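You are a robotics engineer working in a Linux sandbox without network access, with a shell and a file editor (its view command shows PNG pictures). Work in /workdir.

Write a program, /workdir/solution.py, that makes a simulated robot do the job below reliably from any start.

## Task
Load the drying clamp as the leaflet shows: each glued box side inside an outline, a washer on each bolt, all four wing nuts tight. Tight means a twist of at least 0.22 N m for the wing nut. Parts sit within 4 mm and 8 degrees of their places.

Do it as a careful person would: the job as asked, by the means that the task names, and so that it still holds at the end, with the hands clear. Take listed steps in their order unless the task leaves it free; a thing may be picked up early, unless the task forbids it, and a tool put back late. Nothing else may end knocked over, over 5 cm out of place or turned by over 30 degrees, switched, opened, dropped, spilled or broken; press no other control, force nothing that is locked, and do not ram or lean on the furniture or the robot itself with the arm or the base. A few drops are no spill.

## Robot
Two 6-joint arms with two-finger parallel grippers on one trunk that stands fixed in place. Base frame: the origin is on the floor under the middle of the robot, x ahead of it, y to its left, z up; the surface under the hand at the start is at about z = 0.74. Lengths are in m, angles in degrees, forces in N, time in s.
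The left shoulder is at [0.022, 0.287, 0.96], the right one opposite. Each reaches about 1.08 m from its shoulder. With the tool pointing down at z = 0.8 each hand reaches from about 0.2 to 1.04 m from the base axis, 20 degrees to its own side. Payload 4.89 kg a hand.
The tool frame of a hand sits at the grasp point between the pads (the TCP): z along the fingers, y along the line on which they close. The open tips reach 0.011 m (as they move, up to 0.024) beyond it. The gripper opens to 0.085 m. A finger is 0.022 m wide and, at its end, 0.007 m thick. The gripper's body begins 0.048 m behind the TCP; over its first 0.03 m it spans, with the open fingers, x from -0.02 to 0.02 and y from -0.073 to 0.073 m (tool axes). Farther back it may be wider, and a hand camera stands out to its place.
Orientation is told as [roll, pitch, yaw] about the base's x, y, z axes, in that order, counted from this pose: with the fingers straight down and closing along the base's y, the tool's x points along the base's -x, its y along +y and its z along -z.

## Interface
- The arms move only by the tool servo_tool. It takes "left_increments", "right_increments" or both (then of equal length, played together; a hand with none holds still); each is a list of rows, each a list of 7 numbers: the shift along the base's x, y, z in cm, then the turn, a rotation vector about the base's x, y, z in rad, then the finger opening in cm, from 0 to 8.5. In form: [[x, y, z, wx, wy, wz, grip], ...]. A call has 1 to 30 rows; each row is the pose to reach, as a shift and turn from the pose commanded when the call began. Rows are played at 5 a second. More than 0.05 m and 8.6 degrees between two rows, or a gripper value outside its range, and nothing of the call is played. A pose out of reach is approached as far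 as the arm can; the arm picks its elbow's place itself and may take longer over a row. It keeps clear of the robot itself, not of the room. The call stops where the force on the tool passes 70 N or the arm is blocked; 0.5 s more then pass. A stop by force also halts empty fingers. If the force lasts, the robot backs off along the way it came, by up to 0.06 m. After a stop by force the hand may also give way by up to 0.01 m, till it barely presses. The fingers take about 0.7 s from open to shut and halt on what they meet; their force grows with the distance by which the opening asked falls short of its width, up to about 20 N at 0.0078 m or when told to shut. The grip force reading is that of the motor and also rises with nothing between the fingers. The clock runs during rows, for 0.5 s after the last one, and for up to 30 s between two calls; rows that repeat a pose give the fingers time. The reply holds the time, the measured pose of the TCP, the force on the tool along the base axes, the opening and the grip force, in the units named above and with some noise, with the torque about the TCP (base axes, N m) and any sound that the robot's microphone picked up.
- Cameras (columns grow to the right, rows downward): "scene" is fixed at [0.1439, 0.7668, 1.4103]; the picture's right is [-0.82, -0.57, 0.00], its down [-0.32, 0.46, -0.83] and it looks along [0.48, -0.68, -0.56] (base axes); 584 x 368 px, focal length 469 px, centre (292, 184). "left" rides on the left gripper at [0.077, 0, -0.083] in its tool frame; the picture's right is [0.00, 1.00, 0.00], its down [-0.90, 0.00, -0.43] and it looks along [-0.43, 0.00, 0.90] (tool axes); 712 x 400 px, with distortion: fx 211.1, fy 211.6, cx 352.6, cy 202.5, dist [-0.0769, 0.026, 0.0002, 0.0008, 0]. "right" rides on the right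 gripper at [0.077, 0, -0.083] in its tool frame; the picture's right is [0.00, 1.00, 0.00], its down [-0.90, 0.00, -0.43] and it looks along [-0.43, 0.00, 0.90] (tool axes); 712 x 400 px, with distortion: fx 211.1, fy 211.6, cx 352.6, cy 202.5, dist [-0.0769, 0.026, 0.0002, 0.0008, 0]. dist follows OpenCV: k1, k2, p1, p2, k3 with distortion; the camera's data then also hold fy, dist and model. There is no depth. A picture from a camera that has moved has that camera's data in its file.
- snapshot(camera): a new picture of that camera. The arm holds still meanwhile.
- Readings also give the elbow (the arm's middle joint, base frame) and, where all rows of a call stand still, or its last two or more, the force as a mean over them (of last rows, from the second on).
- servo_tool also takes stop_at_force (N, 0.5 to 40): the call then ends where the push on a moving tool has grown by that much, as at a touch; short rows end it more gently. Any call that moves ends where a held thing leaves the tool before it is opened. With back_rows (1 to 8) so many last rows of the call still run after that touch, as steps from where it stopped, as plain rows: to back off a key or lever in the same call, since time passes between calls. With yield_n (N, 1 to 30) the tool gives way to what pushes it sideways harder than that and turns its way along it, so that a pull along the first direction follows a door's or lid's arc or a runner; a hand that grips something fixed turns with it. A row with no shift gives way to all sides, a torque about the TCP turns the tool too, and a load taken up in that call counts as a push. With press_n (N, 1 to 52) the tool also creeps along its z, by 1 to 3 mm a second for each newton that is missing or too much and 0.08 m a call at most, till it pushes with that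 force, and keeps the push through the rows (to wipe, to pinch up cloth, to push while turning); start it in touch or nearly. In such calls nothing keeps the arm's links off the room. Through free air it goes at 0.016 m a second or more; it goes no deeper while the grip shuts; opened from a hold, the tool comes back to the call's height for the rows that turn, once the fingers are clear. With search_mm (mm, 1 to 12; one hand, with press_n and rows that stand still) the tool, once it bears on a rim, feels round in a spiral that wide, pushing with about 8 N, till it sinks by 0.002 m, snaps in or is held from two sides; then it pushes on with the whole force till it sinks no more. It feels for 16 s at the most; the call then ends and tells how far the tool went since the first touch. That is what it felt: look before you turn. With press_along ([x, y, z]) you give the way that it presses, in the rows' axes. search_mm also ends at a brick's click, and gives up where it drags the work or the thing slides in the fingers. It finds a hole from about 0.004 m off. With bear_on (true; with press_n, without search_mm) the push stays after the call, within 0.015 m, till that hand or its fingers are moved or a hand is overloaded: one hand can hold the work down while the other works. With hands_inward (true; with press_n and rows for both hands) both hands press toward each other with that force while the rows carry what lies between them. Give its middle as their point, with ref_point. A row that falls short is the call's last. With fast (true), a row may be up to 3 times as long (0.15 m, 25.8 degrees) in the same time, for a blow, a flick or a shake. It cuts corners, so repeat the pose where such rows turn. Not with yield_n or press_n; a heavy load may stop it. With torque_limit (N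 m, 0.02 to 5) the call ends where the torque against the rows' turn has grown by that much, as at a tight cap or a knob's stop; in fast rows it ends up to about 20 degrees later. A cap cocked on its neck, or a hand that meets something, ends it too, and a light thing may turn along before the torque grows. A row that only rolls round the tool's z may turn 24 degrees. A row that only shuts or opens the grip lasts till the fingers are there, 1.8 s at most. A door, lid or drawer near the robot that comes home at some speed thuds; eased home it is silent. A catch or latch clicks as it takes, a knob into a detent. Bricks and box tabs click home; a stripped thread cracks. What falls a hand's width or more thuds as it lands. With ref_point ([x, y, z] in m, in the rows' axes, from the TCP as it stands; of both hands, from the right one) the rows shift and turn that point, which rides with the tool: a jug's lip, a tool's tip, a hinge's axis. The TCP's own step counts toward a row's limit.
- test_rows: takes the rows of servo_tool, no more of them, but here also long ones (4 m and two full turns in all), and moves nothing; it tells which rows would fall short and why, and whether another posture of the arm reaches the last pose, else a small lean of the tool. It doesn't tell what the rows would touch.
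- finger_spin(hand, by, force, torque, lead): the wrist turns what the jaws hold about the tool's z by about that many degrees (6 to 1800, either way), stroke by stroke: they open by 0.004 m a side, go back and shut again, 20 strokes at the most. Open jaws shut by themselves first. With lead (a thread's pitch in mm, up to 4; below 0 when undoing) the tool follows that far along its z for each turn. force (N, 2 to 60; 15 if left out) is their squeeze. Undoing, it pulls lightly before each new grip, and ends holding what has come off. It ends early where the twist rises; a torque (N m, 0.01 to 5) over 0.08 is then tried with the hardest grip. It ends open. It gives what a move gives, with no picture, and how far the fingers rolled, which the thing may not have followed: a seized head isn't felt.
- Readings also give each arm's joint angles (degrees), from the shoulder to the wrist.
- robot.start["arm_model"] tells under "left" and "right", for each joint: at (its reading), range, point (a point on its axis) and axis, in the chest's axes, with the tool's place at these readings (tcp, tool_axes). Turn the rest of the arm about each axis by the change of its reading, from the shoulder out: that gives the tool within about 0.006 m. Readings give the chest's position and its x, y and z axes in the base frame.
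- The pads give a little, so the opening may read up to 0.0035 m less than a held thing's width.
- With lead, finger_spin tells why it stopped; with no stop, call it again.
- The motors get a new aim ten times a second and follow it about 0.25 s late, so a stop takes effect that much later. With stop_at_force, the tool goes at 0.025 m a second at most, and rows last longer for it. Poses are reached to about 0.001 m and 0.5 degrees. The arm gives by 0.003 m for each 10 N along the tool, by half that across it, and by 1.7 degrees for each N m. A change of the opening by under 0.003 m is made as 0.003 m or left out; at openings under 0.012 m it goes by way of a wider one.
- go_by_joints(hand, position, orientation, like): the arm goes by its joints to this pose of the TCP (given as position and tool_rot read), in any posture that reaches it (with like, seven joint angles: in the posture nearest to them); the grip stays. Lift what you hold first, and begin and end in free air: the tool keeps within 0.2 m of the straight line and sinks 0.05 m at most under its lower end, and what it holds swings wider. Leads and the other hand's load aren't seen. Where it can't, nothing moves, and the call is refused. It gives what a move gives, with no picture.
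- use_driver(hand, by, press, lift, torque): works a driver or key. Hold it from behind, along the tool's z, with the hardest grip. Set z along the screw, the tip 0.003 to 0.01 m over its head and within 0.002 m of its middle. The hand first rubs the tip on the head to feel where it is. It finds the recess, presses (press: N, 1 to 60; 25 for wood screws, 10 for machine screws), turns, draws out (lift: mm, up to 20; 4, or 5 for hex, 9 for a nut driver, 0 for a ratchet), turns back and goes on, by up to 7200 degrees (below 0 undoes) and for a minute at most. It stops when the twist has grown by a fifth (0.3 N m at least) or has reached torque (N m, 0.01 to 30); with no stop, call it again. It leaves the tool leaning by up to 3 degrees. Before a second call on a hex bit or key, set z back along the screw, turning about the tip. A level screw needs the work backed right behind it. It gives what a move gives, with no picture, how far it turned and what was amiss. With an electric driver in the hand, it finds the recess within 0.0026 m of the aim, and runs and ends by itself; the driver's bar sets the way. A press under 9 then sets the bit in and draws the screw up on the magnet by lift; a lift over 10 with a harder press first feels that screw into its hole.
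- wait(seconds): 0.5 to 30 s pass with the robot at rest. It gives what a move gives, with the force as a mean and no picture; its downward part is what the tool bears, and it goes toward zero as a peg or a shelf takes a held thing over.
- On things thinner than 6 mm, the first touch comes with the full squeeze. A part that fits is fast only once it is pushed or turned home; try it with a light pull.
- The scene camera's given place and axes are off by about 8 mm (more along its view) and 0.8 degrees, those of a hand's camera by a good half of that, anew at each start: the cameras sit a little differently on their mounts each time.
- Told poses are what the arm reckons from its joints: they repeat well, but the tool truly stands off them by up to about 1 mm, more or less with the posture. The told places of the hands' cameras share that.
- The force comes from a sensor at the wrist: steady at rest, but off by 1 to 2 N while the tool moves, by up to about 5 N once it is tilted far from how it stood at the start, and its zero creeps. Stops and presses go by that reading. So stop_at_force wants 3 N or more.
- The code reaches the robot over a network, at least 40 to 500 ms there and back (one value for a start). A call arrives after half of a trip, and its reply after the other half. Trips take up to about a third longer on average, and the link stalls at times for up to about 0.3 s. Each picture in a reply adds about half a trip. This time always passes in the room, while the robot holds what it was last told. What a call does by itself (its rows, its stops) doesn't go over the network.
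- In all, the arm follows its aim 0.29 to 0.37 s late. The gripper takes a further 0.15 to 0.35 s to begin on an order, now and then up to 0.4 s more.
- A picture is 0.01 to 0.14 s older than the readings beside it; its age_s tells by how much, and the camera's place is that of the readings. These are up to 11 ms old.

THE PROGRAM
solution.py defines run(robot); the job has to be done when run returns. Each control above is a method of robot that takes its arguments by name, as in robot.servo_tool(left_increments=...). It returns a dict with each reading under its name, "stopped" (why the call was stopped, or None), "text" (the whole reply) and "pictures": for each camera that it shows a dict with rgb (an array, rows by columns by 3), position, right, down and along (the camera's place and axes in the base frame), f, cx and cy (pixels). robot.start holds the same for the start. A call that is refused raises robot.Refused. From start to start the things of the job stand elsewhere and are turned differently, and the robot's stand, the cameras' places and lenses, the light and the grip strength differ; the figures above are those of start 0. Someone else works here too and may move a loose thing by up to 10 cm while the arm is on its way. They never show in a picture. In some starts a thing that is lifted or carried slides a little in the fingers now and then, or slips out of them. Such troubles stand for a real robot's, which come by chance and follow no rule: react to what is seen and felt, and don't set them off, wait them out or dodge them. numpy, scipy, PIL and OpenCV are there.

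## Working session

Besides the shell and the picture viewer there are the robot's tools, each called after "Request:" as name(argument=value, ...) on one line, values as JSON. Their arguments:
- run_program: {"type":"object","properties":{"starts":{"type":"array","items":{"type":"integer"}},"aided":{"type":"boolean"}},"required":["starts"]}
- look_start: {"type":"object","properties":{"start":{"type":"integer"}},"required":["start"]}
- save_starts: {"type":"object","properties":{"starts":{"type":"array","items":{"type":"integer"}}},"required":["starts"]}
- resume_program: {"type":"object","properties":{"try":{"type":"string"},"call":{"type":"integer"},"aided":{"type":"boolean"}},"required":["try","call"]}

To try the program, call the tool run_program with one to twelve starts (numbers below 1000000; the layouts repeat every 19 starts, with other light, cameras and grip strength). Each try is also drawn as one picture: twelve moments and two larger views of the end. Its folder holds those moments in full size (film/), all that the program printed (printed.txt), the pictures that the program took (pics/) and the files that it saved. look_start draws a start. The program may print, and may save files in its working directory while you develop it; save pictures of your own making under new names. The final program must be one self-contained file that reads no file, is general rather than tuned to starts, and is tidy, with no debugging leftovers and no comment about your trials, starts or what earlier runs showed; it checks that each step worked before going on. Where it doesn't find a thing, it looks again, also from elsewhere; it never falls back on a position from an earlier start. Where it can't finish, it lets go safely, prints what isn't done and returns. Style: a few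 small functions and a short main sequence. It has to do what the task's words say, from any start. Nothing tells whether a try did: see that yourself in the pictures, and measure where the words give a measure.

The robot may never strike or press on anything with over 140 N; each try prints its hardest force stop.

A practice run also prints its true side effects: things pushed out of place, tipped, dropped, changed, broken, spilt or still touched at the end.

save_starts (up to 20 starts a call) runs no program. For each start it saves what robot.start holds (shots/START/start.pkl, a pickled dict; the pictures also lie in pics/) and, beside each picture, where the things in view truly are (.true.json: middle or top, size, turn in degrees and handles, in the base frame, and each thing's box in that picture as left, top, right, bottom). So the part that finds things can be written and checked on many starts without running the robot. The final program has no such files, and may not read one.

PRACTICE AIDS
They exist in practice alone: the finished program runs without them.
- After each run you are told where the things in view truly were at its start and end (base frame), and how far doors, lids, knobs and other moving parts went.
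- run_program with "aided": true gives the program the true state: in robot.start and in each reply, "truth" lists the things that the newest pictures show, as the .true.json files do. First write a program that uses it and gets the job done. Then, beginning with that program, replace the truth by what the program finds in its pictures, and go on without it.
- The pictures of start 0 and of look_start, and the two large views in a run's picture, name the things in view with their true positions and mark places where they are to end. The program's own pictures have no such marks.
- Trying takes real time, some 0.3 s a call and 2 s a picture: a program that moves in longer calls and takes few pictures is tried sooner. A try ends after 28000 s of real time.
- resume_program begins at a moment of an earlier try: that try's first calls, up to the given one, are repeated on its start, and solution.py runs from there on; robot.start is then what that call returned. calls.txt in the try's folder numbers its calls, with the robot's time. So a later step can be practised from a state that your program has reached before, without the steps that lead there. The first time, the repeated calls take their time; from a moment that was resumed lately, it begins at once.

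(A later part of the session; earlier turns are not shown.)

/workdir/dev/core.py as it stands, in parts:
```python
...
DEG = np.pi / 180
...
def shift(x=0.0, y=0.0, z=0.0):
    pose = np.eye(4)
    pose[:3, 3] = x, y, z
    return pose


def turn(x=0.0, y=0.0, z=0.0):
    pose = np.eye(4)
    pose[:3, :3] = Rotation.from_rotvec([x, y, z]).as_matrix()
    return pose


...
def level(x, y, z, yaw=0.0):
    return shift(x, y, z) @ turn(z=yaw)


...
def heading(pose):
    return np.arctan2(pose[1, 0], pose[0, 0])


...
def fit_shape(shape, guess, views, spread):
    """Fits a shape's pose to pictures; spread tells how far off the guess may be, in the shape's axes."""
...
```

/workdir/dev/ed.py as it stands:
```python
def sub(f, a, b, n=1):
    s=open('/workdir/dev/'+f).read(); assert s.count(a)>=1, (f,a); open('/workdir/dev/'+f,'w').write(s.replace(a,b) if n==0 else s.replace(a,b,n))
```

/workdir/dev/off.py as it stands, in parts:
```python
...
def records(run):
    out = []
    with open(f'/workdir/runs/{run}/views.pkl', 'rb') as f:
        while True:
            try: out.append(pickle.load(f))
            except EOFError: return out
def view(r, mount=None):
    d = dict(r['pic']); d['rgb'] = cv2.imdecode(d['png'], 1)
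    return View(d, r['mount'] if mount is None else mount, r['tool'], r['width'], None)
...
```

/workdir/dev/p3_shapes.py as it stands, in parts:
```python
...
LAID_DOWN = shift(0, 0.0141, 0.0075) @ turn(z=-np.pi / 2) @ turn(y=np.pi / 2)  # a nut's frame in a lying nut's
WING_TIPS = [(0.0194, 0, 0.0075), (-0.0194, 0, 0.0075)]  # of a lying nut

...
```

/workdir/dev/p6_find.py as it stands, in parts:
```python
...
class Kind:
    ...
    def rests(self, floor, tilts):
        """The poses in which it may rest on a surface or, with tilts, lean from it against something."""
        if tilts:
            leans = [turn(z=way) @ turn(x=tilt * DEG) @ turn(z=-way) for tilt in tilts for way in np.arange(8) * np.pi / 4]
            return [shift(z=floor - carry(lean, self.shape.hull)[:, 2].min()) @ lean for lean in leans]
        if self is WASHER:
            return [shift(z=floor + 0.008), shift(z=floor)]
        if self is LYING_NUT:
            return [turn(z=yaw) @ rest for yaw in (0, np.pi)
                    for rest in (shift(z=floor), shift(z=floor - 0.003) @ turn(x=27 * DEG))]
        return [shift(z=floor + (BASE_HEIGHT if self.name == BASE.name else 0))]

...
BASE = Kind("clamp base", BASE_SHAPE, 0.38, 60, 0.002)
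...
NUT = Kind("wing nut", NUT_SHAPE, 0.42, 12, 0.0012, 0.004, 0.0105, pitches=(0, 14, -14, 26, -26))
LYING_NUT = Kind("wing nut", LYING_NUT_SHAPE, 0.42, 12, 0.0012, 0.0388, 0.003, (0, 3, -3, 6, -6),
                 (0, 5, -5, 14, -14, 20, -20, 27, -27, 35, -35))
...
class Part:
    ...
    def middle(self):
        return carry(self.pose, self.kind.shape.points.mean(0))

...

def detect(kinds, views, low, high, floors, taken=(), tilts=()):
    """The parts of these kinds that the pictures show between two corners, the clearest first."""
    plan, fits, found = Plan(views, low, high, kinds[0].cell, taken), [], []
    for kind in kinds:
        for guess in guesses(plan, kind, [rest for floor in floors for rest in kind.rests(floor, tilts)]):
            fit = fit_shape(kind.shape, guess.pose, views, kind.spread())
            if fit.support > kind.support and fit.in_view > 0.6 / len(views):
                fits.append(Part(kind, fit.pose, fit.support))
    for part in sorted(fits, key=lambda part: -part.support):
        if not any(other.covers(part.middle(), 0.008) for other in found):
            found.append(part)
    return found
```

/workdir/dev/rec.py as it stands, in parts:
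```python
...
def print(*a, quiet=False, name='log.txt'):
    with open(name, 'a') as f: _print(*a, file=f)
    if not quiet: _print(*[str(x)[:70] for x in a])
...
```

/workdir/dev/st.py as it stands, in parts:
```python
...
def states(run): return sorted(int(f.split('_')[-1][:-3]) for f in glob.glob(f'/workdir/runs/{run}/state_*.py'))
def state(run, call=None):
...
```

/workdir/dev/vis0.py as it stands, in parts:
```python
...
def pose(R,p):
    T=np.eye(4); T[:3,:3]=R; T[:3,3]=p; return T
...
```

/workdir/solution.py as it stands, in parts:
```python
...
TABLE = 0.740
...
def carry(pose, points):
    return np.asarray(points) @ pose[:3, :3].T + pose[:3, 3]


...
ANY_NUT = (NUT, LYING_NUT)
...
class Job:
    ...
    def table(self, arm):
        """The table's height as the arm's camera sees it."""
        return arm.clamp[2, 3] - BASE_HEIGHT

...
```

```bash
cd /workdir/dev; cat p8_handle.py
```

```text
# ---------------------------------------------------------------- picking up and putting down

HOVER = 0.010  # a held part's height over the bolts' tips while it is looked at
FINGER_ROOM = 0.004  # beside a part, as the open fingers come down
SHOVE = 0.025  # how far the fingers push a part that is hemmed in
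IN_HAND = np.array([0.0004, 0.002, 0.0012, 0.05, 0.015, 0.015])  # how far a held part may be off, in its own axes
WASHER_IN_HAND = np.array([0.0004, 0.001, 0.0003, 0.08, 0.015, 1e-4])
ALIKE = np.array([0.004, 0.004, 0.003, 0.15, 0.15, 0.15])  # grips that differ by less than this fare alike
SPIRAL = [0.0005 * np.sqrt(k) * np.array([np.cos(2.4 * k), np.sin(2.4 * k)]) for k in range(14)]


def clearance(tool, opening, obstacles):
    """How much room the gripper has at a pose, beyond the margin that each obstacle asks for."""
    gripper = gripper_shape(round(1000 * opening))
    points = carry(tool, gripper.hull)
    room = points[:, 2].min() - TABLE - 0.0005
    for part in obstacles:
        shape, to_part = part.kind.shape, np.linalg.inv(part.pose)
        if distance(part.pose, tool) < 0.15 + abs(shape.points).max() + 0.2 * np.sin(slant(tool)):
            gap = min(shape.gap(carry(to_part, points)).min(),
                      gripper.gap(carry(np.linalg.inv(to_part @ tool), shape.hull)).min())
            room = min(room, gap - (0.001 if part.kind is BOARD else 0.002))
    return room


def grips(part):
    """Ways to hold a part, the handiest first: their cost, the tool's pose in the part's frame, and a lean to it."""
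    kind, ways = part.kind, []
    yaws, lifts = (range(-180, 180, 15), (0,)) if kind is WASHER else ((90, -90), (0, 1.5, 3))
    for yaw, along, pitch, roll, lift in product(yaws, kind.shifts, kind.pitches, kind.rolls, lifts):
        tips = shift(0, along / 1000, kind.tips + lift / 1000) @ turn(z=yaw * DEG) @ turn(y=pitch * DEG) @ DOWN
        back = shift(z=-tip_reach(kind.width))
        if kind is LYING_NUT:
            wing_tips = carry(np.linalg.inv(tips @ turn(x=roll * DEG)), WING_TIPS)
            if wing_tips[:, 2].max() > -0.002 or abs(wing_tips[:, 0]).max() > 0.007:  # not well between the pads
                continue
        cost = abs(along) / 2 + abs(pitch) / 2 + 2 * abs(roll) + 3 * lift + abs(abs(yaw) - 90) / 2
        cost += 8 * (kind is LYING_NUT and (yaw < 0 or pitch > 5))  # held so, it can't be stood up in one go
        ways.append((cost, tips @ back, np.linalg.inv(back) @ turn(x=roll * DEG) @ back))
    return sorted(ways, key=lambda way: way[0])


def reachable(arm, tool, rise):
    return arm.reaches(tool) and arm.reaches(shift(z=rise) @ tool)


def choose_place(job, arm, held, places, room=-0.001):
    """Of places in the base's frame, the one to which the arm can bring a part held so with least turn, or None."""
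    tools = [(arm.clamp @ place, arm.clamp @ place @ np.linalg.inv(held.pose)) for place in places]
    for place, tool in sorted(tools, key=lambda entry: abs(arm.posture(entry[1]).roll)):
        over_bolts = arm.clamp[2, 3] + BOLT_LENGTH + HOVER - place[2, 3]
        if reachable(arm, tool, over_bolts) and clearance(tool, held.kind.width + 0.008, job.obstacles(arm)) > room:
            return place
    return None


def plan_grasp(job, arm, part, fits):
    """The cheapest grip with room round it whose hold fits what is to come: its cost, the grip and its lean."""
    others, opening, best = job.obstacles(arm), part.kind.width + 2 * FINGER_ROOM, None
    least = -0.001 if part.kind is LYING_NUT else -0.003
    for cost, grip, lean in grips(part):
        tool = part.pose @ grip @ lean
        if best and cost >= best[0]:
            break
        if reachable(arm, tool, 0.03):
            room = min(clearance(tool, opening, others),
                       part.kind.shape.gap(carry(grip @ lean, gripper_shape(round(1000 * opening)).hull)).min() - 0.001)
            cost += 10000 * max(0, -room) + abs(arm.posture(tool).roll)
            cost += 12 * sum(np.exp(-np.sum((departure(miss, tool) / ALIKE) ** 2)) for miss in job.misses)
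            if room > least and (not best or cost < best[0]) and fits(Part(part.kind, np.linalg.inv(grip))):
                best = cost, grip, lean
    return best


def misses_at(job, part):
    return sum(distance(part.pose, miss) < 0.03 for miss in job.misses)


def forget_misses(job, part):
    job.misses = [miss for miss in job.misses if distance(part.pose, miss) > 0.03]


def fetch(job, kinds, fits, arms=None):
    """Picks up the best part of these kinds whose hold fits, strays on the clamp first; returns the arm, or None."""
    plans, job.wanted = [], ANY_NUT if NUT in kinds else kinds
    for part in [part for part in job.loose if part.kind in kinds and misses_at(job, part) < 2]:
        job.loose.remove(part)  # it is not in its own way
        for arm in arms or sorted(job.arms, key=lambda arm: arm is not job.nearer_arm(part.middle())):
            plan = plan_grasp(job, arm, part, lambda held: fits(arm, held))
            if plan:
                doubt = 400 * max(0, part.kind.support + 0.1 - part.support)
                stray = Part(BASE, arm.clamp).covers(part.middle())
                plans.append((plan[0] + doubt + 30 * misses_at(job, part) - 100 * stray, arm, part, *plan[1:]))
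                break
        job.loose.append(part)
    if not plans:
        return None
    _, arm, part, grip, lean = min(plans, key=lambda plan: plan[0])
    note('plan', arm.side, part.kind.name, part.pose[:3, 3], [round(float(p[0]), 1) for p in plans], round(slant(grip) / DEG))
    job.loose.remove(part)
    job.misses.append(part.pose @ grip @ lean)
    pick(job.take_turn(arm), part, grip, lean)
    forget_misses(job, part)
    arm.rise()
    return arm


def close_in(arm, part, tool, opening):
    """Brings the fingers to just over a pose beside a part, and the part's pose up to date from two pictures."""
    arm.opening = 0.085
    views = [arm.look_at(part.middle(), heading(tool @ DOWN), TRANSIT)]
    arm.opening = opening
    arm.travel(tool)
    if arm.feel(shift(z=0.03) @ tool, 6):
        raise Mishap(f"something is in the way over a {part.kind.name}")
    arm.play([arm.aim] * 2)
    views.append(arm.look())
    fit = fit_shape(part.kind.shape, part.pose, views, part.kind.spread())
    note('confirm', part.kind.name, fit.support, fit.latest, fit.in_view, six(departure(part.pose, fit.pose)), fit.pose[2, 3])
    if min(fit.support, fit.latest + 0.05) < part.kind.support - 0.05 or not looks_right(Part(part.kind, fit.pose), views):
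        raise Mishap(f"a {part.kind.name} is not where it was")
    part.pose = fit.pose if slant(fit.pose) > 2.5 * DEG else level(*fit.pose[:3, 3], heading(fit.pose))


def pick(arm, part, grip, lean):
    kind = part.kind
    close_in(arm, part, part.pose @ grip @ lean, kind.width + 2 * FINGER_ROOM)
    tool = part.pose @ grip @ lean
    arm.settle(shift(z=0.02) @ tool)
    if arm.feel(shift(z=-kind.sink) @ tool, step=0.003) and not kind.sink:
        arm.move(shift(z=0.001) @ arm.aim, hold=1)
    short = arm.pose[2, 3] - tool[2, 3]
    if short > 0.0045:
        note('short', short * 1e3, arm.force, arm.torque)
        raise Mishap(f"the fingers met something beside a {kind.name}")
    arm.grip(max(0.0, kind.width - 0.012))
    note('picked', kind.name, 'short', short * 1e3, 'width', arm.width * 1e3, arm.force)
    arm.held, arm.taken_at = Part(kind, np.linalg.inv(shift(z=short) @ grip)), arm.aim
    if not arm.holds():
        raise Mishap(f"the fingers missed a {kind.name}")


def plan_shove(job, arm, part):
    """Where shut fingers set in, and the step by which they push a part to where it has most room; or None."""
    kind, others, plans = part.kind, job.obstacles(arm), []
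    points = carry(part.pose, kind.shape.hull)
    floor = points[:, 2].min()
    grip = level(*part.middle()[:2], floor + 0.003 + tip_reach(kind.width), heading(part.pose) + np.pi / 2) @ DOWN
    for yaw, flip in product(heading(grip) + np.arange(0, 360, 15) * DEG, (0, np.pi)):
        way = level(*part.middle()[:2], floor + tip_reach(0), yaw)
        behind, step = ((points - way[:3, 3]) @ way[:3, 1]).min() - 0.011, SHOVE * way[:3, 1]
        moved = points[points[:, 2] > floor + 0.003] + step
        if min(other.kind.shape.gap(carry(np.linalg.inv(other.pose), moved)).min() for other in others) < 0.001:
            continue
        for height in np.arange(0.003, 0.0095, 0.001):
            tool = way @ level(0, behind, height, flip) @ DOWN
            if reachable(arm, tool, 0.03) and all(clearance(shift(*k * step) @ tool, 0, others) > 0 for k in (0, 0.5, 1)):
                room = [clearance(shift(*0.8 * step) @ grip @ turn(z=angle), kind.width + 2 * FINGER_ROOM, others)
                        for angle in (-0.5, 0, 0.5)]
                plans.append((sum(room) + 0.002 * abs(way[:3, 1] @ grip[:3, 1]) - 0.2 * height, tool, step))
                break
    return max(plans, key=lambda plan: plan[0])[1:] if plans else None


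def shove(job, kinds):
    """Pushes a part that can't be picked up a little way clear of what hems it in; it then has to be found anew."""
    for part in sorted([part for part in job.loose if part.kind in kinds], key=lambda part: -part.support):
        arm = job.nearer_arm(part.middle())
        job.loose.remove(part)
        forget_misses(job, part)
        plan = plan_shove(job, arm, part)
        if plan:
            tool, step = plan
            close_in(job.take_turn(arm), part, tool, 0.0)
            if arm.feel(tool, step=0.003):
                arm.move(shift(z=0.001) @ arm.aim, hold=1)
            stopped = arm.feel(shift(*step) @ arm.aim, 6, 0.003)
            note('shoved', part.pose[:3, 3], step * 1e3, (tool[2, 3] - tip_reach(0) - TABLE) * 1e3, (arm.pose - tool)[:3, 3] * 1e3, stopped, arm.force)
            arm.move(shift(*-0.1 * step) @ arm.aim, hold=1)
            return arm.rise()


def measure_hold(arm):
    """Looks how the part lies in the fingers, in which it may have slid; returns the picture."""
    view, kind, expected = arm.look(), arm.held.kind, arm.pose @ arm.held.pose
    if kind is NUT:  # the fingers hide most of it, and it is felt onto its bolt
        return view
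    view.screens = []
    starts = [(0, IN_HAND), (0.003, IN_HAND), (0.006, IN_HAND), (0.002, IN_HAND * [1, 3, 3, 4, 2, 2])]
    if kind is WASHER:  # too small to show how far off it is; and it has no room to slide
        starts = [(0, WASHER_IN_HAND)]
    fits = [fit_shape(kind.shape, shift(z=-sag) @ expected, [view], spread) for sag, spread in starts]
    fit = max(fits, key=lambda fit: fit.support + 0.03 * (fit is fits[0]))
    note('hold', kind.name, [round(float(f.support), 2) for f in fits], fit.in_view, six(departure(expected, fit.pose)), arm.width * 1e3)
    if fit.support < kind.support - 0.1:
        raise Mishap(f"the {kind.name} is not seen in the fingers")
    view.screens = [(kind.shape, fit.pose)]
    if kind is WASHER:  # it tilts freely between the pads, and the bolt levels it
        fit.pose = shift(*(fit.pose - expected)[:3, 3]) @ expected
    arm.held = Part(kind, np.linalg.inv(arm.pose) @ fit.pose)
    return view


def let_go(arm, room=0.008):
    arm.held = None
    arm.grip(min(0.085, max(arm.opening, arm.width + room)))
    arm.rise()


def set_down(arm, tool):
    """Lowers the held part until it rests, about where the tool has this pose."""
    arm.travel(tool)
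    if not arm.feel(shift(z=0.008) @ tool, 6):
        arm.feel(shift(z=-0.005) @ tool, step=0.002)


def tool_for(arm, place, z, aside=(0, 0)):
    """The tool's pose that holds the part over a place, at a height."""
    return shift(*aside, z - place[2, 3]) @ place @ np.linalg.inv(arm.held.pose)


def hover(job, arm, places):
    """Holds the part just over the bolts above one of its places (in the base's frame); returns that place."""
    for _ in range(4):
        place = choose_place(job, arm, arm.held, places, -0.003)
        if place is None:
            raise Mishap(f"the {arm.held.kind.name} can't be brought to its place as it is held")
        over = tool_for(arm, place, arm.clamp[2, 3] + BOLT_LENGTH + HOVER)
        if distance(arm.pose, over) > 0.01:
            arm.travel(over)
            if arm.feel(over, 6):
                raise Mishap("something is in the way over the clamp")
        arm.settle(over)
        if not clamp_has_moved(job, arm, measure_hold(arm), 0.0035 if arm.held.kind is NUT else 0.0018):
            if choose_place(job, arm, arm.held, [np.linalg.inv(arm.clamp) @ place], -0.003) is not None:
                return place
    raise Mishap("the clamp doesn't stay put")


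def slip_over_bolts(arm, place):
    """Feels the part's holes over the bolts' tips."""
    tips = arm.clamp[2, 3] + BOLT_LENGTH
    for aside in SPIRAL:
        arm.settle(tool_for(arm, place, tips + 0.003, aside))
        if not arm.feel(tool_for(arm, place, tips - 0.006, aside), step=0.002):
            note('over', aside * 1e3, arm.force)
            return aside
        note('rim', aside * 1e3, ((arm.pose @ arm.held.pose)[2, 3] - tips) * 1e3, arm.force, arm.torque)
    raise Mishap(f"the {arm.held.kind.name} doesn't go over the bolts")


def lower_into(arm, place):
    """Lowers the held part from over the bolts till it rests; it may have slid in the fingers on the way."""
    kind = arm.held.kind
    aside = (0, 0) if kind is SIDE else slip_over_bolts(arm, place)
    if not arm.feel(tool_for(arm, place, place[2, 3] + 0.006, aside), 7):
        arm.feel(tool_for(arm, place, place[2, 3] - 0.004, aside), step=0.002)
    note('put', kind.name, (arm.lowest() - place[2, 3]) * 1e3, arm.force)
    if arm.lowest() > place[2, 3] + 0.003:
        measure_hold(arm)
    if arm.lowest() > place[2, 3] + 0.004:
        raise Mishap(f"the {kind.name} doesn't go down to its place")


def count_as_loaded(job, arm, part, places):
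    """Adds a part to the stack if it lies at one of the places; returns whether it does."""
    for place in places:
        off = departure(arm.clamp @ place, part.pose)
        if np.hypot(*off[:2]) < 0.003 and abs(off[2]) < 0.004 and np.linalg.norm(off[3:]) < 6 * DEG:
            job.stack.append(Part(part.kind, place @ nudge(off * [0.5, 0.5, 0, 0, 0, 0.5])))
            return True
    return False


def load(job, kind, places):
    """Brings a part of this kind to one of its places, and looks that it lies there."""
    for part in job.loose:
        if part.kind is kind and count_as_loaded(job, job.busy, part, places):
            return job.loose.remove(part)
    arm = fetch(job, (kind,), lambda arm, held: choose_place(job, arm, held, places) is not None)
    if arm is None:
        shove(job, (kind,))
        raise Mishap(f"no {kind.name} was found that can be picked up")
    place = hover(job, arm, places)
    lower_into(arm, place)
    let_go(arm)
    arm.grip(0.085)
    views = [arm.look(), arm.look_at(place[:3, 3], heading(arm.pose @ DOWN), TRANSIT)]
    fit = fit_shape(kind.shape, place, views, kind.spread() / 2)
    note('lies', kind.name, fit.support, fit.in_view, six(departure(place, fit.pose)))
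    if fit.support < kind.support - 0.1 or not count_as_loaded(job, arm, Part(kind, fit.pose), places):
        raise Mishap(f"the {kind.name} doesn't lie at its place")
```

```bash
cd /workdir/dev; cat p9_nuts.py; cat rec.py eP.py eR.py; cat t42.py
```

```text
# ---------------------------------------------------------------- wing nuts

LEAD = 0.00125  # of the thread, for each turn
CAUGHT = BOLT_LENGTH - 0.0032  # a nut's height over the base as it catches the thread
SEAT = 3 * (SIDE_HEIGHT + CAUL_HEIGHT) + BATTEN_HEIGHT + WASHER_HEIGHT  # and when it is home
SNUG, STILL_TIGHT, TIGHT = 0.12, 0.30, 0.35  # N m
WING_GRIP = 0.013 + tip_reach(NUT.width)  # the TCP's height over a nut's underside while it is turned
PAST_WINGS = 0.052  # an opening at which the fingers clear the wings
STANDING_SPOTS = list(product((0.20, 0.12, 0.28, 0.04), (-0.26, -0.22, -0.30)))  # outward and ahead from the clamp


def resting_pitches(held):
    """The tool's pitches at which the held nut would come to stand, or else to lie flat; with the room each needs."""
    axis = (held.pose @ LAID_DOWN if held.kind is LYING_NUT else held.pose)[:3, 2]
    pitches = np.arange(-30, 71, 2) * DEG
    tilts = np.arccos([(turn(y=pitch) @ DOWN)[2, :3] @ axis for pitch in pitches])
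    return [(pitches[k], room) for goal, most, room in ((0, 30 * DEG, 0.001), (np.pi / 2, 8 * DEG, -0.003))
            for k in np.argsort(abs(tilts - goal)) if abs(tilts[k] - goal) < most]


def standing_pose(job, arm, held, taker):
    """A tool pose that sets the held nut on the bare table in the taker's reach, or None."""
    obstacles = job.obstacles(arm)
    spots = [arm.clamp[:3, 3] + [x, y * arm.outward, -BASE_HEIGHT] for y, x in STANDING_SPOTS]
    spots = [spot for spot in spots if taker.reaches(level(*spot[:2], TRANSIT) @ DOWN)
             and min(part.kind.shape.gap(carry(np.linalg.inv(part.pose), spot)) for part in obstacles) > 0.045]
    for (pitch, room), spot in product(resting_pitches(held), spots[:4]):
        tool = level(*spot, 75 * DEG * arm.outward) @ turn(y=pitch) @ DOWN
        points = carry(tool @ held.pose, held.kind.shape.points)
        tool = shift(*spot - [*points.mean(0)[:2], points[:, 2].min()]) @ tool
        if clearance(tool, PAST_WINGS, obstacles) > room:
            return tool
    return None


def stand_nut(job, taker):
    """Stands a nut where the taker can have it: a lying one is taken by its wing tips and turned upright."""
    arm = fetch(job, ANY_NUT, lambda arm, held: standing_pose(job, arm, held, taker) is not None)
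    if arm is None:
        shove(job, ANY_NUT)
        raise Mishap("no wing nut was found that can be picked up")
    measure_hold(arm)
    tool = standing_pose(job, arm, arm.held, taker)
    if tool is None:
        raise Mishap("the wing nut can't be stood up as it is held")
    spot = Part(arm.held.kind, tool @ arm.held.pose).middle()
    set_down(arm, tool)
    note('stood', (arm.pose[2, 3] - tool[2, 3]) * 1e3, slant(tool) / DEG, slant(arm.pose @ arm.held.pose @ (LAID_DOWN if arm.held.kind is LYING_NUT else np.eye(4))) / DEG, arm.force)
    let_go(arm, 0.016)
    arm.opening = 0.085
    views = [arm.look_at(spot, yaw * arm.outward, TRANSIT) for yaw in (np.pi / 2, 0)]
    job.loose += detect(ANY_NUT, views, spot[:2] - 0.05, spot[:2] + 0.05, [job.table(arm)])[:1]
    note('stands', [(p.kind is NUT, p.pose[:3, 3].round(3).tolist(), round(float(p.support), 2)) for p in job.loose[-1:]], spot)


def approach_to(job, bolt):
    """A bolt's seat, the arm that reaches it with the least lean of its tool, and that lean; in the base's frame."""
    seat = shift(*BOLTS[bolt], SEAT)
    for angle, arm in product(np.arange(0, 6, 0.5) * DEG, job.arms):
        pan = arm.posture(arm.clamp @ seat @ DOWN).pan - heading(arm.clamp)
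        lean = turn(angle * np.sin(pan), -angle * np.cos(pan))
        highest = arm.clamp @ shift(*BOLTS[bolt], BOLT_LENGTH + HOVER) @ lean @ shift(z=WING_GRIP) @ DOWN
        if arm.posture(highest).stretch < 0.81:
            return seat, arm, lean
    raise Failed("a bolt is out of reach")


def nut_on_bolt(job, arm, seat):
    """Looks at a bolt from two sides; returns the nut on it, posed in the base's frame, or None."""
    job.take_turn(arm).opening = 0.085
    pan = arm.posture(arm.clamp @ seat @ DOWN).pan
    views = [arm.look_at((arm.clamp @ seat)[:3, 3], pan + yaw * DEG, TRANSIT) for yaw in (-40, 50)]
    if clamp_has_moved(job, arm, views[-1], 0.0035):
        raise Mishap("the clamp has been moved")
    spread = [0.0015, 0.0015, 0.003, 0.005, 0.005, 0.15]
    fits = [fit_shape(NUT_SHAPE, arm.clamp @ seat @ level(0, 0, 0.003, yaw * DEG), views, spread) for yaw in range(0, 180, 20)]
    fit = max(fits, key=lambda fit: fit.support)
    pose = np.linalg.inv(arm.clamp) @ fit.pose
    note('on bolt?', [round(float(f.support), 2) for f in fits], (pose - seat)[:3, 3] * 1e3, heading(pose) / DEG)
    return Part(NUT, level(*pose[:3, 3], heading(pose))) if fit.support > 0.34 else None


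def turn_nut(arm, nut, angles, **options):
    """Pinches the wings and turns them clockwise, following the thread; returns whether the twist ended that."""
    before, roll = arm.pose, arm.posture(arm.pose).roll
    arm.opening = 0.0
    stopped = arm.play([arm.aim @ level(0, 0, angle * LEAD / (2 * np.pi), angle) for angle in angles], **options)
    turned = roll - arm.posture(arm.pose).roll
    aside = arm.clamp[:3, :3].T @ (arm.pose - before)[:3, 3]  # giving way, the tool ends mirrored about the bolt
    nut.pose = shift(*aside[:2] / 2, -turned * LEAD / (2 * np.pi)) @ nut.pose @ turn(z=-turned)
    if options: note('stroke', bool(stopped), round(turned / DEG), arm.width * 1e3, (nut.pose[:3, 3] * 1e3).round(1), arm.force, arm.torque[2])
    if arm.width < NUT.width / 2:
        raise Mishap("the fingers lost a wing nut on its bolt")
    if stopped and "torque" not in stopped:
        raise Mishap(f"a wing nut's turn was stopped: {stopped}")
    return stopped is not None


def stroke(arm, nut, step, **options):
    """Turns a nut as far as the wrist goes, giving way sideways; returns whether the twist ended that."""
    angle = min(arm.posture(arm.pose).roll + np.pi / 2, 27 * step)
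    return turn_nut(arm, nut, np.linspace(0, angle, int(np.ceil(angle / step)) + 1), yield_n=2, **options)


def catch_thread(arm, place):
    """Feels the held nut onto its bolt and turns it till it withstands a pull; returns it, posed in the base's frame."""
    tips = arm.clamp[2, 3] + BOLT_LENGTH
    for _ in range(3):
        arm.settle(tool_for(arm, place, tips + HOVER))
        arm.feel(tool_for(arm, place, tips - 0.004), step=0.002)
        note('touch', ((arm.pose @ arm.held.pose)[2, 3] - tips) * 1e3, arm.force)
        arm.play([arm.aim] * 2, press_n=5, search_mm=4)
        pose = np.linalg.inv(arm.clamp) @ arm.pose @ arm.held.pose
        note('searched', (arm.pose @ arm.held.pose - place)[:2, 3] * 1e3, (pose[2, 3] - BOLT_LENGTH) * 1e3, arm.force)
        nut = Part(NUT, level(*pose[:2, 3], CAUGHT, heading(pose)))
        stroke(arm, nut, 12 * DEG, press_n=4, torque_limit=2 * SNUG)
        if arm.feel(shift(z=0.008) @ arm.aim, 8, 0.002):
            arm.held = None
            return nut
    raise Mishap("the wing nut doesn't catch its thread")


def start_nut(job, arm, seat, lean):
    """Brings a nut to a bolt and starts it on the thread; returns it, posed in the base's frame."""
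    places = [seat @ lean @ turn(z=yaw * DEG) for yaw in range(0, 360, 30)]

    def upright(arm, held):
        return slant(held.pose) < DEG and choose_place(job, arm, held, places) is not None

    for _ in range(4):
        if fetch(job, (NUT,), upright, [arm]):
            place = hover(job, arm, places)
            return catch_thread(arm, place @ turn(z=np.pi / 2 - arm.posture(arm.pose).roll))
        stand_nut(job, arm)
    raise Mishap("no wing nut stays upright")


def straddle(job, arm, nut, lean):
    """Brings the open fingers round the wings of a nut on its bolt, the wrist wound back for a stroke."""
    tools = [arm.clamp @ shift(*nut.pose[:3, 3]) @ lean @ level(0, 0, WING_GRIP, heading(nut.pose) + yaw) @ DOWN
             for yaw in (np.pi / 2, -np.pi / 2)]
    tool = min(tools, key=lambda tool: abs(wrap(arm.posture(tool).roll - 35 * DEG)))
    arm.opening = PAST_WINGS
    if np.linalg.norm((arm.pose - tool)[:3, 3]) > 0.015:
        job.take_turn(arm).travel(tool)
        if clamp_has_moved(job, arm, arm.look(), 0.0035):
            raise Mishap("the clamp has been moved")
        if arm.feel(tool, 5):
            raise Mishap("the fingers met something beside a wing nut")
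        return
    back = arm.posture(tool).roll - arm.posture(arm.aim).roll
    angles = np.linspace(back, 0, int(np.ceil(abs(back) / (22.6 * DEG))) + 1)
    arm.play([arm.aim] + [tool @ turn(z=angle) for angle in angles] + [tool])


def run_nut_down(job, bolt):
    """Runs a nut down a bolt to just short of its seat: pulled home alone, it would tip the stack."""
    seat, arm, lean = approach_to(job, bolt)
    nut = nut_on_bolt(job, arm, seat) or start_nut(job, arm, seat, lean)
    while nut.pose[2, 3] > SEAT + 0.0014:
        straddle(job, arm, nut, lean)
        if stroke(arm, nut, 22.6 * DEG, torque_limit=SNUG):
            break
    job.nuts[bolt] = nut
    let_go(arm, PAST_WINGS)


def make_snug(job, arm, nut, lean):
    for _ in range(8):
        straddle(job, arm, nut, lean)
        if stroke(arm, nut, 7 * DEG, torque_limit=SNUG):
            return
    raise Mishap("a wing nut turns on and on")


def make_tight(job, arm, nut, lean):
    """Turns the nut on in small steps, reading the twist at rest; returns whether it was tight from the first."""
    for grips_before in range(6):
        straddle(job, arm, nut, lean)
        arm.play([arm.aim] * 3)
        idle, step = arm.torque[2], 2
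        arm.grip(0.0)
        for steps_before in range(18):
            turn_nut(arm, nut, [step * DEG] * 3)
            twist, at_once = arm.torque[2] - idle, grips_before == 0 and steps_before < 3
            note('twist', twist, step, idle, arm.width * 1e3, arm.force)
            if twist > (STILL_TIGHT if at_once else TIGHT):
                return at_once
            step = 2 if at_once else np.clip(50 * (STILL_TIGHT - twist), 2, 6)
    raise Mishap("a wing nut turns on and on")


def tighten(job, bolt, way):
    """Goes to a bolt's nut and tightens it in this way; returns what that way tells."""
    seat, arm, lean = approach_to(job, bolt)
    nut = job.nuts.pop(bolt, None) or nut_on_bolt(job, arm, seat)
    if nut is None:
        raise Mishap("a wing nut is not seen on its bolt")
    note('tighten', bolt, way.__name__)
    outcome = way(job, arm, nut, lean)
    job.nuts[bolt] = nut
    let_go(arm, PAST_WINGS)
    return outcome


def check_seat(job, bolt):
    seat, arm, _ = approach_to(job, bolt)
    nut = nut_on_bolt(job, arm, seat)
    if nut is None or nut.pose[2, 3] > SEAT + 0.004:
        raise Mishap("a wing nut is not seen down on its washer")


import pickle as _pk, sys
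_log = []
_tag = ['']
_look = Arm.look
def _rec(self):
    r = self.robot.snapshot(camera=self.side)
    pic = r['pictures'][self.side]
    d = {k: v for k, v in pic.items() if k != 'rgb'}
    d['png'] = cv2.imencode('.png', np.ascontiguousarray(pic['rgb']))[1]
    with open('views.pkl', 'ab') as f:
        _pk.dump(dict(pic=d, side=self.side, mount=self.mount, tool=self.pose, width=self.width, tag=_tag[0] or sys._getframe(1).f_code.co_name + '<' + sys._getframe(2).f_code.co_name, truth=r.get('truth'), clamp=self.clamp, held=(self.held.kind.name, self.held.kind is LYING_NUT, self.held.pose) if self.held else None), f)
    _log.append(1)
    v = View(pic, self.mount, self.pose, self.width, self.held); v.n = len(_log) - 1
    return v
Arm.look = _rec
def show(a, tag):
    e = Rotation.from_matrix((a.pose @ DOWN)[:3, :3]).as_euler('xyz', degrees=True)
    print(tag, a.pose[:3, 3].round(4), e.round(1), 'w', a.width, 'f', a.force, 't', a.torque)
def tool(x, y, z, yaw=0, pitch=0): return level(x, y, z, yaw*DEG) @ turn(y=pitch*DEG) @ DOWN
def six(d): return np.round(np.asarray(d)*np.r_[[1e3]*3, [1/DEG]*3], 1).tolist()
_print = print
def print(*a, quiet=False, name='log.txt'):
    with open(name, 'a') as f: _print(*a, file=f)
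    if not quiet: _print(*[str(x)[:70] for x in a])
def note(*a, name='log.txt'): print('#%d' % len(_log), *[np.round(x, 3).tolist() if isinstance(x, (float, np.ndarray)) else x for x in a], quiet=True, name=name)
def trace(*a): note(*a, name='trace.txt')
_calls = [0]
_init = Job.__init__
class _Counted:
    def __init__(self, robot): self._r = robot
    def __getattr__(self, k):
        v = getattr(self._r, k)
        if k in ('servo_tool', 'snapshot', 'wait', 'finger_spin', 'test_rows', 'go_by_joints'):
            def f(*a, **kw):
                _calls[0] += 1
                r = v(*a, **kw)
                if r.get('stopped') and 'as much as was asked' not in r['stopped'] and 'torque grew' not in r['stopped']: print('   [call %d stopped: %s]' % (_calls[0], r['stopped'][:110]), quiet=True)
                snd = [l for l in r.get('text', '').split('\n') if 'sound' in l.lower()]
                if snd: print('   [call %d %s]' % (_calls[0], snd), quiet=True)
                return r
            return f
        return v
def _init2(self, robot): _init(self, _Counted(robot))
Job.__init__ = _init2
_KINDS = dict(LEAFLET=LEAFLET, BASE=BASE, BOARD=BOARD, CAUL=CAUL, SIDE=SIDE, BATTEN=BATTEN, WASHER=WASHER, NUT=NUT, LYING_NUT=LYING_NUT)
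def _enc(p): return [k for k, v in _KINDS.items() if v is p.kind][0], p.pose.tolist(), float(p.support)
def save(job):
    print('--- saved at call', _calls[0], 'stack', len(job.stack), len(job.nuts), quiet=True)
    with open('state_%d.py' % _calls[0], 'w') as f:
        f.write('\nSTATE = ' + repr(dict(arms=[(a.mount.tolist(), a.clamp.tolist(), min(9., float(a.wall))) for a in job.arms], boards=[_enc(p) for p in [job.leaflet] + job.boards], loose=[_enc(p) for p in job.loose], stack=[_enc(p) for p in job.stack], nuts={k: _enc(p) for k, p in job.nuts.items()}, calls=_calls[0])) + '\n')
def restore(robot):
    job = Job(robot)
    for a, (m, c, w) in zip(job.arms, STATE['arms']): a.mount, a.clamp, a.wall = np.array(m), np.array(c), w
    for k in ('boards', 'loose', 'stack'): setattr(job, k, [Part(_KINDS[n], np.array(p), s) for n, p, s in STATE[k]])
    job.leaflet = job.boards.pop(0)
    _calls[0] = STATE['calls']
    job.nuts = {k: Part(_KINDS[n], np.array(p), s) for k, (n, p, s) in STATE.get('nuts', {}).items()}
    job.busy = job.arms[0]
    return job

_run = run
def run(robot):
    import traceback
    try: _run(robot)
    except Exception:
        print(traceback.format_exc(), quiet=True); _print('CRASH', traceback.format_exc()[-300:])

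def profile(job):
    for bolt in CROSSWISE:
        seat, arm, lean = approach_to(job, bolt)
        nut = nut_on_bolt(job, arm, seat)
        note('tracked', (job.nuts[bolt].pose[:3, 3] * 1e3).round(1), heading(job.nuts[bolt].pose) / DEG % 180, 'seen', heading(nut.pose) / DEG % 180)
        nut = Part(NUT, level(*job.nuts[bolt].pose[:3, 3], heading(nut.pose)))
        straddle(job, arm, nut, lean)
        t0 = arm.torque[2]
        arm.grip(0.0)
        r0, rows = arm.posture(arm.pose).roll, [(0, round(arm.torque[2] - t0, 2))]
        base = arm.aim.copy()
        for k in range(1, 4):
            arm.play([base @ turn(z=1.5 * k * DEG)] * 2)
            rows.append((round((r0 - arm.posture(arm.pose).roll) / DEG, 1), round(arm.torque[2] - t0, 2)))
            if abs(arm.torque[2] - t0) > 0.36: break
        note('profile', bolt, [(float(a), float(b)) for a, b in rows], arm.width)
        let_go(arm, PAST_WINGS)
_load_clamp = load_clamp
def load_clamp(job):
    _load_clamp(job)
    note('all done; profile follows')
    profile(job)

def load_clamp(job):
    job.__dict__.update(restore(job.arms[0].robot._r).__dict__)
    rest(job)
from st import *
for s in list(range(49,61)):
    run='020'+f'_start{s}'; job=state(run,states(run)[0]); R=records(run)
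    V=[view(r) for r in R if r['tag'].endswith('survey') and r['side']=='left'][:5]
    for p in job.loose:
        if p.kind is LYING_NUT:
            line='%d tilt %3.0f roll %3.0f s%.2f ->'%(s,np.arcsin(p.pose[2,1])/DEG,np.arcsin(p.pose[2,0])/DEG,p.support)
            c=LYING_NUT.shape.points.mean(0)
            for tilt in (0,27):
                g=level(*p.middle(),heading(p.pose))@turn(x=tilt*DEG)@shift(*-c)
                f=fit_shape(LYING_NUT.shape,g,V,[.002,.002,.002,.02,.02,.12])
                line+='  %d: %.2f floor %.1f'%(tilt,f.support,(carry(f.pose,p.kind.shape.hull)[:,2].min()-TABLE)*1e3)
            print(line)
```

```bash
cd /workdir/dev; cat > /tmp/e.py <<'EOF'
from ed import sub
sub('p6_find.py', '''def detect(kinds, views, low, high, floors, taken=(), tilts=()):''', '''def settled(part, views):
    """A lying nut's tilt is hard to see: it is fitted again as resting flat, and as resting on its wing tips."""
    if part.kind is not LYING_NUT:
        return part
    shape = part.kind.shape
    rests = [level(*part.middle(), heading(part.pose)) @ turn(x=tilt) @ shift(*-shape.points.mean(0)) for tilt in NUT_TILTS]
    fits = [fit_shape(shape, rest, views, [0.002, 0.002, 0.002, 0.02, 0.02, 0.12]) for rest in rests]
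    return max([part] + [Part(part.kind, fit.pose, fit.support) for fit in fits], key=lambda part: part.support)


def detect(kinds, views, low, high, floors, taken=(), tilts=()):''')
sub('p6_find.py', '''            found.append(part)
    return found''', '''            found.append(settled(part, views))
    return found''')
sub('p6_find.py', '''            return [turn(z=yaw) @ rest for yaw in (0, np.pi)
                    for rest in (shift(z=floor), shift(z=floor - 0.003) @ turn(x=27 * DEG))]''', '''            return [level(0, 0, floor - 0.0064 * tilt, yaw) @ turn(x=tilt) for yaw in (0, np.pi) for tilt in NUT_TILTS]''')
sub('p3_shapes.py', '''WING_TIPS = [''', '''NUT_TILTS = (0, 27 * DEG)  # a lying nut rests flat or on its wing tips
WING_TIPS = [''')
EOF
PYTHONPATH=. python3 /tmp/e.py; ./build.sh rec.py eP.py; python3 lint.py; python3 mock.py | tail -5; cat t19.py; cat st.py
```

```text
19 dict_keys([])
# offline survey of the datasets -> v/RUN.scene
from t8 import *
import core
core.note=lambda *a:None
class FakeRobot:
    start={f'{s}_{k}':v for s in ('left','right') for k,v in dict(tool_rot=[0,0,0],position=[.4,.42 if s=='left' else -.42,1],width=.085,ft_force=[0]*3,ft_torque=[0]*3).items()}
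KINDS=dict(LEAFLET=LEAFLET, BASE=BASE, BOARD=BOARD, CAUL=CAUL, SIDE=SIDE, BATTEN=BATTEN, WASHER=WASHER, NUT=NUT, LYING_NUT=LYING_NUT)
def enc(p): return [k for k, v in KINDS.items() if v is p.kind][0], p.pose, p.support
def scene(run):
    d=pickle.load(open(f'../v/{run}.scene','rb')); job=Job(FakeRobot())
    for a,c in zip(job.arms,d['clamps']): a.clamp=c
    job.arms[1].wall=d['wall']
    job.boards,job.loose=[[Part(KINDS[n],p,s) for n,p,s in d[k]] for k in ('fixed','loose')]
    job.leaflet=job.boards.pop(0)
    return job
if __name__=='__main__':
  for run in allruns()[int(sys.argv[1])::2]:
    job=Job(FakeRobot()); job.take_turn=lambda a:a; V={}
    for arm in job.arms:
        vs,b,recs=load(run,arm.side,('over','survey'))
        for v in vs: v.camera=shift(z=.0011)@v.camera; v.tool=shift(z=.0011)@v.tool
        arm.clamp=shift(z=.0011)@b; V[arm.side]=vs
    if job.arms[0].clamp[:3,0]@job.arms[1].clamp[:3,0]<0: job.arms[1].clamp=job.arms[1].clamp@turn(z=np.pi)
    for arm in job.arms:
        it=iter(V[arm.side][-5:]+V[arm.side][:5]); arm.look_at=lambda *a:next(it)
        survey(job,arm)
    print(run,len(vs),'wall %.3f'%job.arms[1].wall,[round(b.pose[1,3]+job.arms[1].wall,3).item() for b in job.boards],[(k,[round(p.support,2).item() for p in job.loose if p.kind is KINDS[k]]) for k in list(KINDS)[3:]],flush=True)
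    pickle.dump(dict(clamps=[a.clamp for a in job.arms],wall=job.arms[1].wall,fixed=[enc(p) for p in [job.leaflet]+job.boards],loose=[enc(p) for p in job.loose]),open(f'../v/{run}.scene','wb'))
from off import *
import core
K = dict(LEAFLET=LEAFLET, BASE=BASE, BOARD=BOARD, CAUL=CAUL, SIDE=SIDE, BATTEN=BATTEN, WASHER=WASHER, NUT=NUT, LYING_NUT=LYING_NUT)
core.note = core.trace = lambda *a, **k: None
core.six = lambda d: np.round(np.asarray(d)*np.r_[[1e3]*3, [1/DEG]*3], 1).tolist()
class Fake:
    start = {s + k: v for s, y in (('left', .42), ('right', -.42)) for k, v in dict(_tool_rot=[0, 0, 0], _position=[.4, y, 1.], _width=.085, _ft_force=[0]*3, _ft_torque=[0]*3).items()}
def states(run): return sorted(int(f.split('_')[-1][:-3]) for f in glob.glob(f'/workdir/runs/{run}/state_*.py'))
def state(run, call=None):
    call = call or states(run)[-1]
    d = {}; exec(open(f'/workdir/runs/{run}/state_{call}.py').read(), d); S = d['STATE']
    job = Job(Fake)
    for a, (m, c, w) in zip(job.arms, S['arms']): a.mount, a.clamp, a.wall = np.array(m), np.array(c), w
    for k in ('boards', 'loose', 'stack'): setattr(job, k, [Part(K[n], np.array(p), s) for n, p, s in S[k]])
    job.leaflet = job.boards.pop(0)
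    job.nuts = {k: Part(K[n], np.array(p), s) for k, (n, p, s) in S.get('nuts', {}).items()}
    return jobTraceback (most recent call last):
  File "/workdir/dev/lint.py", line 2, in <module>
    src = open(sys.argv[1]).read()
               ~~~~~~~~^^^
IndexError: list index out of range
```

```bash
cd /workdir/dev; cat > /tmp/e.py <<'EOF'
from ed import sub
sub('p6_find.py', '''            return [level(0, 0, floor - 0.0064 * tilt, yaw) @ turn(x=tilt) for yaw in (0, np.pi) for tilt in NUT_TILTS]''',
'''            return [level(0, 0, floor - drop, yaw) @ turn(x=tilt)
                    for yaw in (0, np.pi) for tilt, drop in zip(NUT_TILTS, (0, 0.003))]''')
EOF
PYTHONPATH=. python3 /tmp/e.py; ./build.sh rec.py eP.py; python3 lint.py ../solution.py; cat > t43.py <<'EOF'
from st import *
for s in map(int, sys.argv[1:]):
    run='020'+f'_start{s}'; job=state(run,states(run)[0]); R=records(run)
    V=[view(r) for r in R if r['tag'].endswith('survey') and r['side']=='left'][:5]
    arm=job.arms[0]; centre=arm.clamp[:3,3]
    low, high = np.sort(centre[:2] + np.array([[-0.38, -0.08], [0.30, 0.58]]) * [1, arm.outward], 0)
    taken=[p for p in job.loose if p.kind not in ANY_NUT]+[Part(BASE, arm.clamp), job.leaflet]
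    for p in detect(ANY_NUT,V,low,high,job.table(arm)+np.array([0,.006]),taken):
        print(s,p.kind is NUT,p.pose[:3,3].round(3),'tilt %3.0f roll %3.0f s%.2f floor %.1f'%(np.arcsin(p.pose[2,1])/DEG,np.arcsin(p.pose[2,0])/DEG,p.support,(carry(p.pose,p.kind.shape.hull)[:,2].min()-TABLE)*1e3))
EOF
python3 t43.py 50 58 & python3 t43.py 53 59; wait
```

```text
unused local face_a in edge_samples
unused local face_b in edge_samples
unused local look in edge_samples
unused local rounded in edge_samples
unused local spacing in __init__
unused local points in gap
unused local eye in hides
unused local points in hides
unused local margin in hides
unused local sideways in gripper_shape
unused local eye in shows
unused local local in shows
unused local grid in __init__
unused local shape in fit_shape
unused local pose in misfit
unused local mount in misfit
undefined self in top 668
unused local top in looks_right
unused local yaws in guesses
unused local views in settled
unused local shape in settled
unused local tilts in detect
unused local pan in circle_clamp
unused local washer in rail_direction
unused local across in pale_begins
unused local point in pale_begins
unused local aside in survey
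unused local part in forget_misses
unused local kinds in shove
unused local axis in resting_pitches
unused local tilts in resting_pitches
unused local taker in standing_pose
unused local pan in nut_on_bolt
unused local spread in nut_on_bolt
unused local seat in start_nut
unused local lean in start_nut
unused local nut in straddle
unused local lean in straddle
unused local z in leaflet
unused local yaws in leaflet
unused local spot in leaflet
undefined STATE in restore 1574
unused globals ['BRIGHT_LINE', 'DARK_LINE', '_look', 'restore', 'show', 'tool']
long lines [523, 570, 896, 1026, 1046, 1105, 1121, 1269, 1274, 1297, 1312, 1534, 1548, 1560, 1568, 1573, 1595]
53 False [0.691 0.177 0.746] tilt   0 roll   0 s0.63 floor 6.1
53 True [0.683 0.22  0.745] tilt   1 roll  -0 s0.48 floor 5.3
53 True [0.61  0.221 0.746] tilt   1 roll  -1 s0.43 floor 5.7
53 False [0.639 0.173 0.746] tilt   0 roll  -1 s0.51 floor 5.4
59 False [0.593 0.169 0.745] tilt   1 roll   0 s0.59 floor 5.2
59 False [0.59  0.116 0.738] tilt  26 roll  -0 s0.57 floor -0.7
59 False [0.649 0.161 0.746] tilt   2 roll   1 s0.56 floor 6.0
59 True [0.61  0.221 0.746] tilt   0 roll  -1 s0.51 floor 5.5
50 False [0.638 0.271 0.746] tilt  -1 roll  -1 s0.63 floor 5.6
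50 False [0.697 0.288 0.747] tilt  -0 roll  -0 s0.61 floor 6.3
50 False [0.634 0.175 0.746] tilt  -0 roll  -0 s0.54 floor 5.4
50 False [0.668 0.121 0.738] tilt  27 roll   1 s0.59 floor -0.4
58 False [0.621 0.171 0.747] tilt   0 roll  -1 s0.63 floor 6.2
58 True [0.632 0.22  0.746] tilt   0 roll   1 s0.61 floor 5.9
58 False [0.513 0.284 0.74 ] tilt  17 roll -10 s0.49 floor 0.7
```

```bash
cd /workdir; cp -r dev dev_bak4
```

```text
(no output)
```

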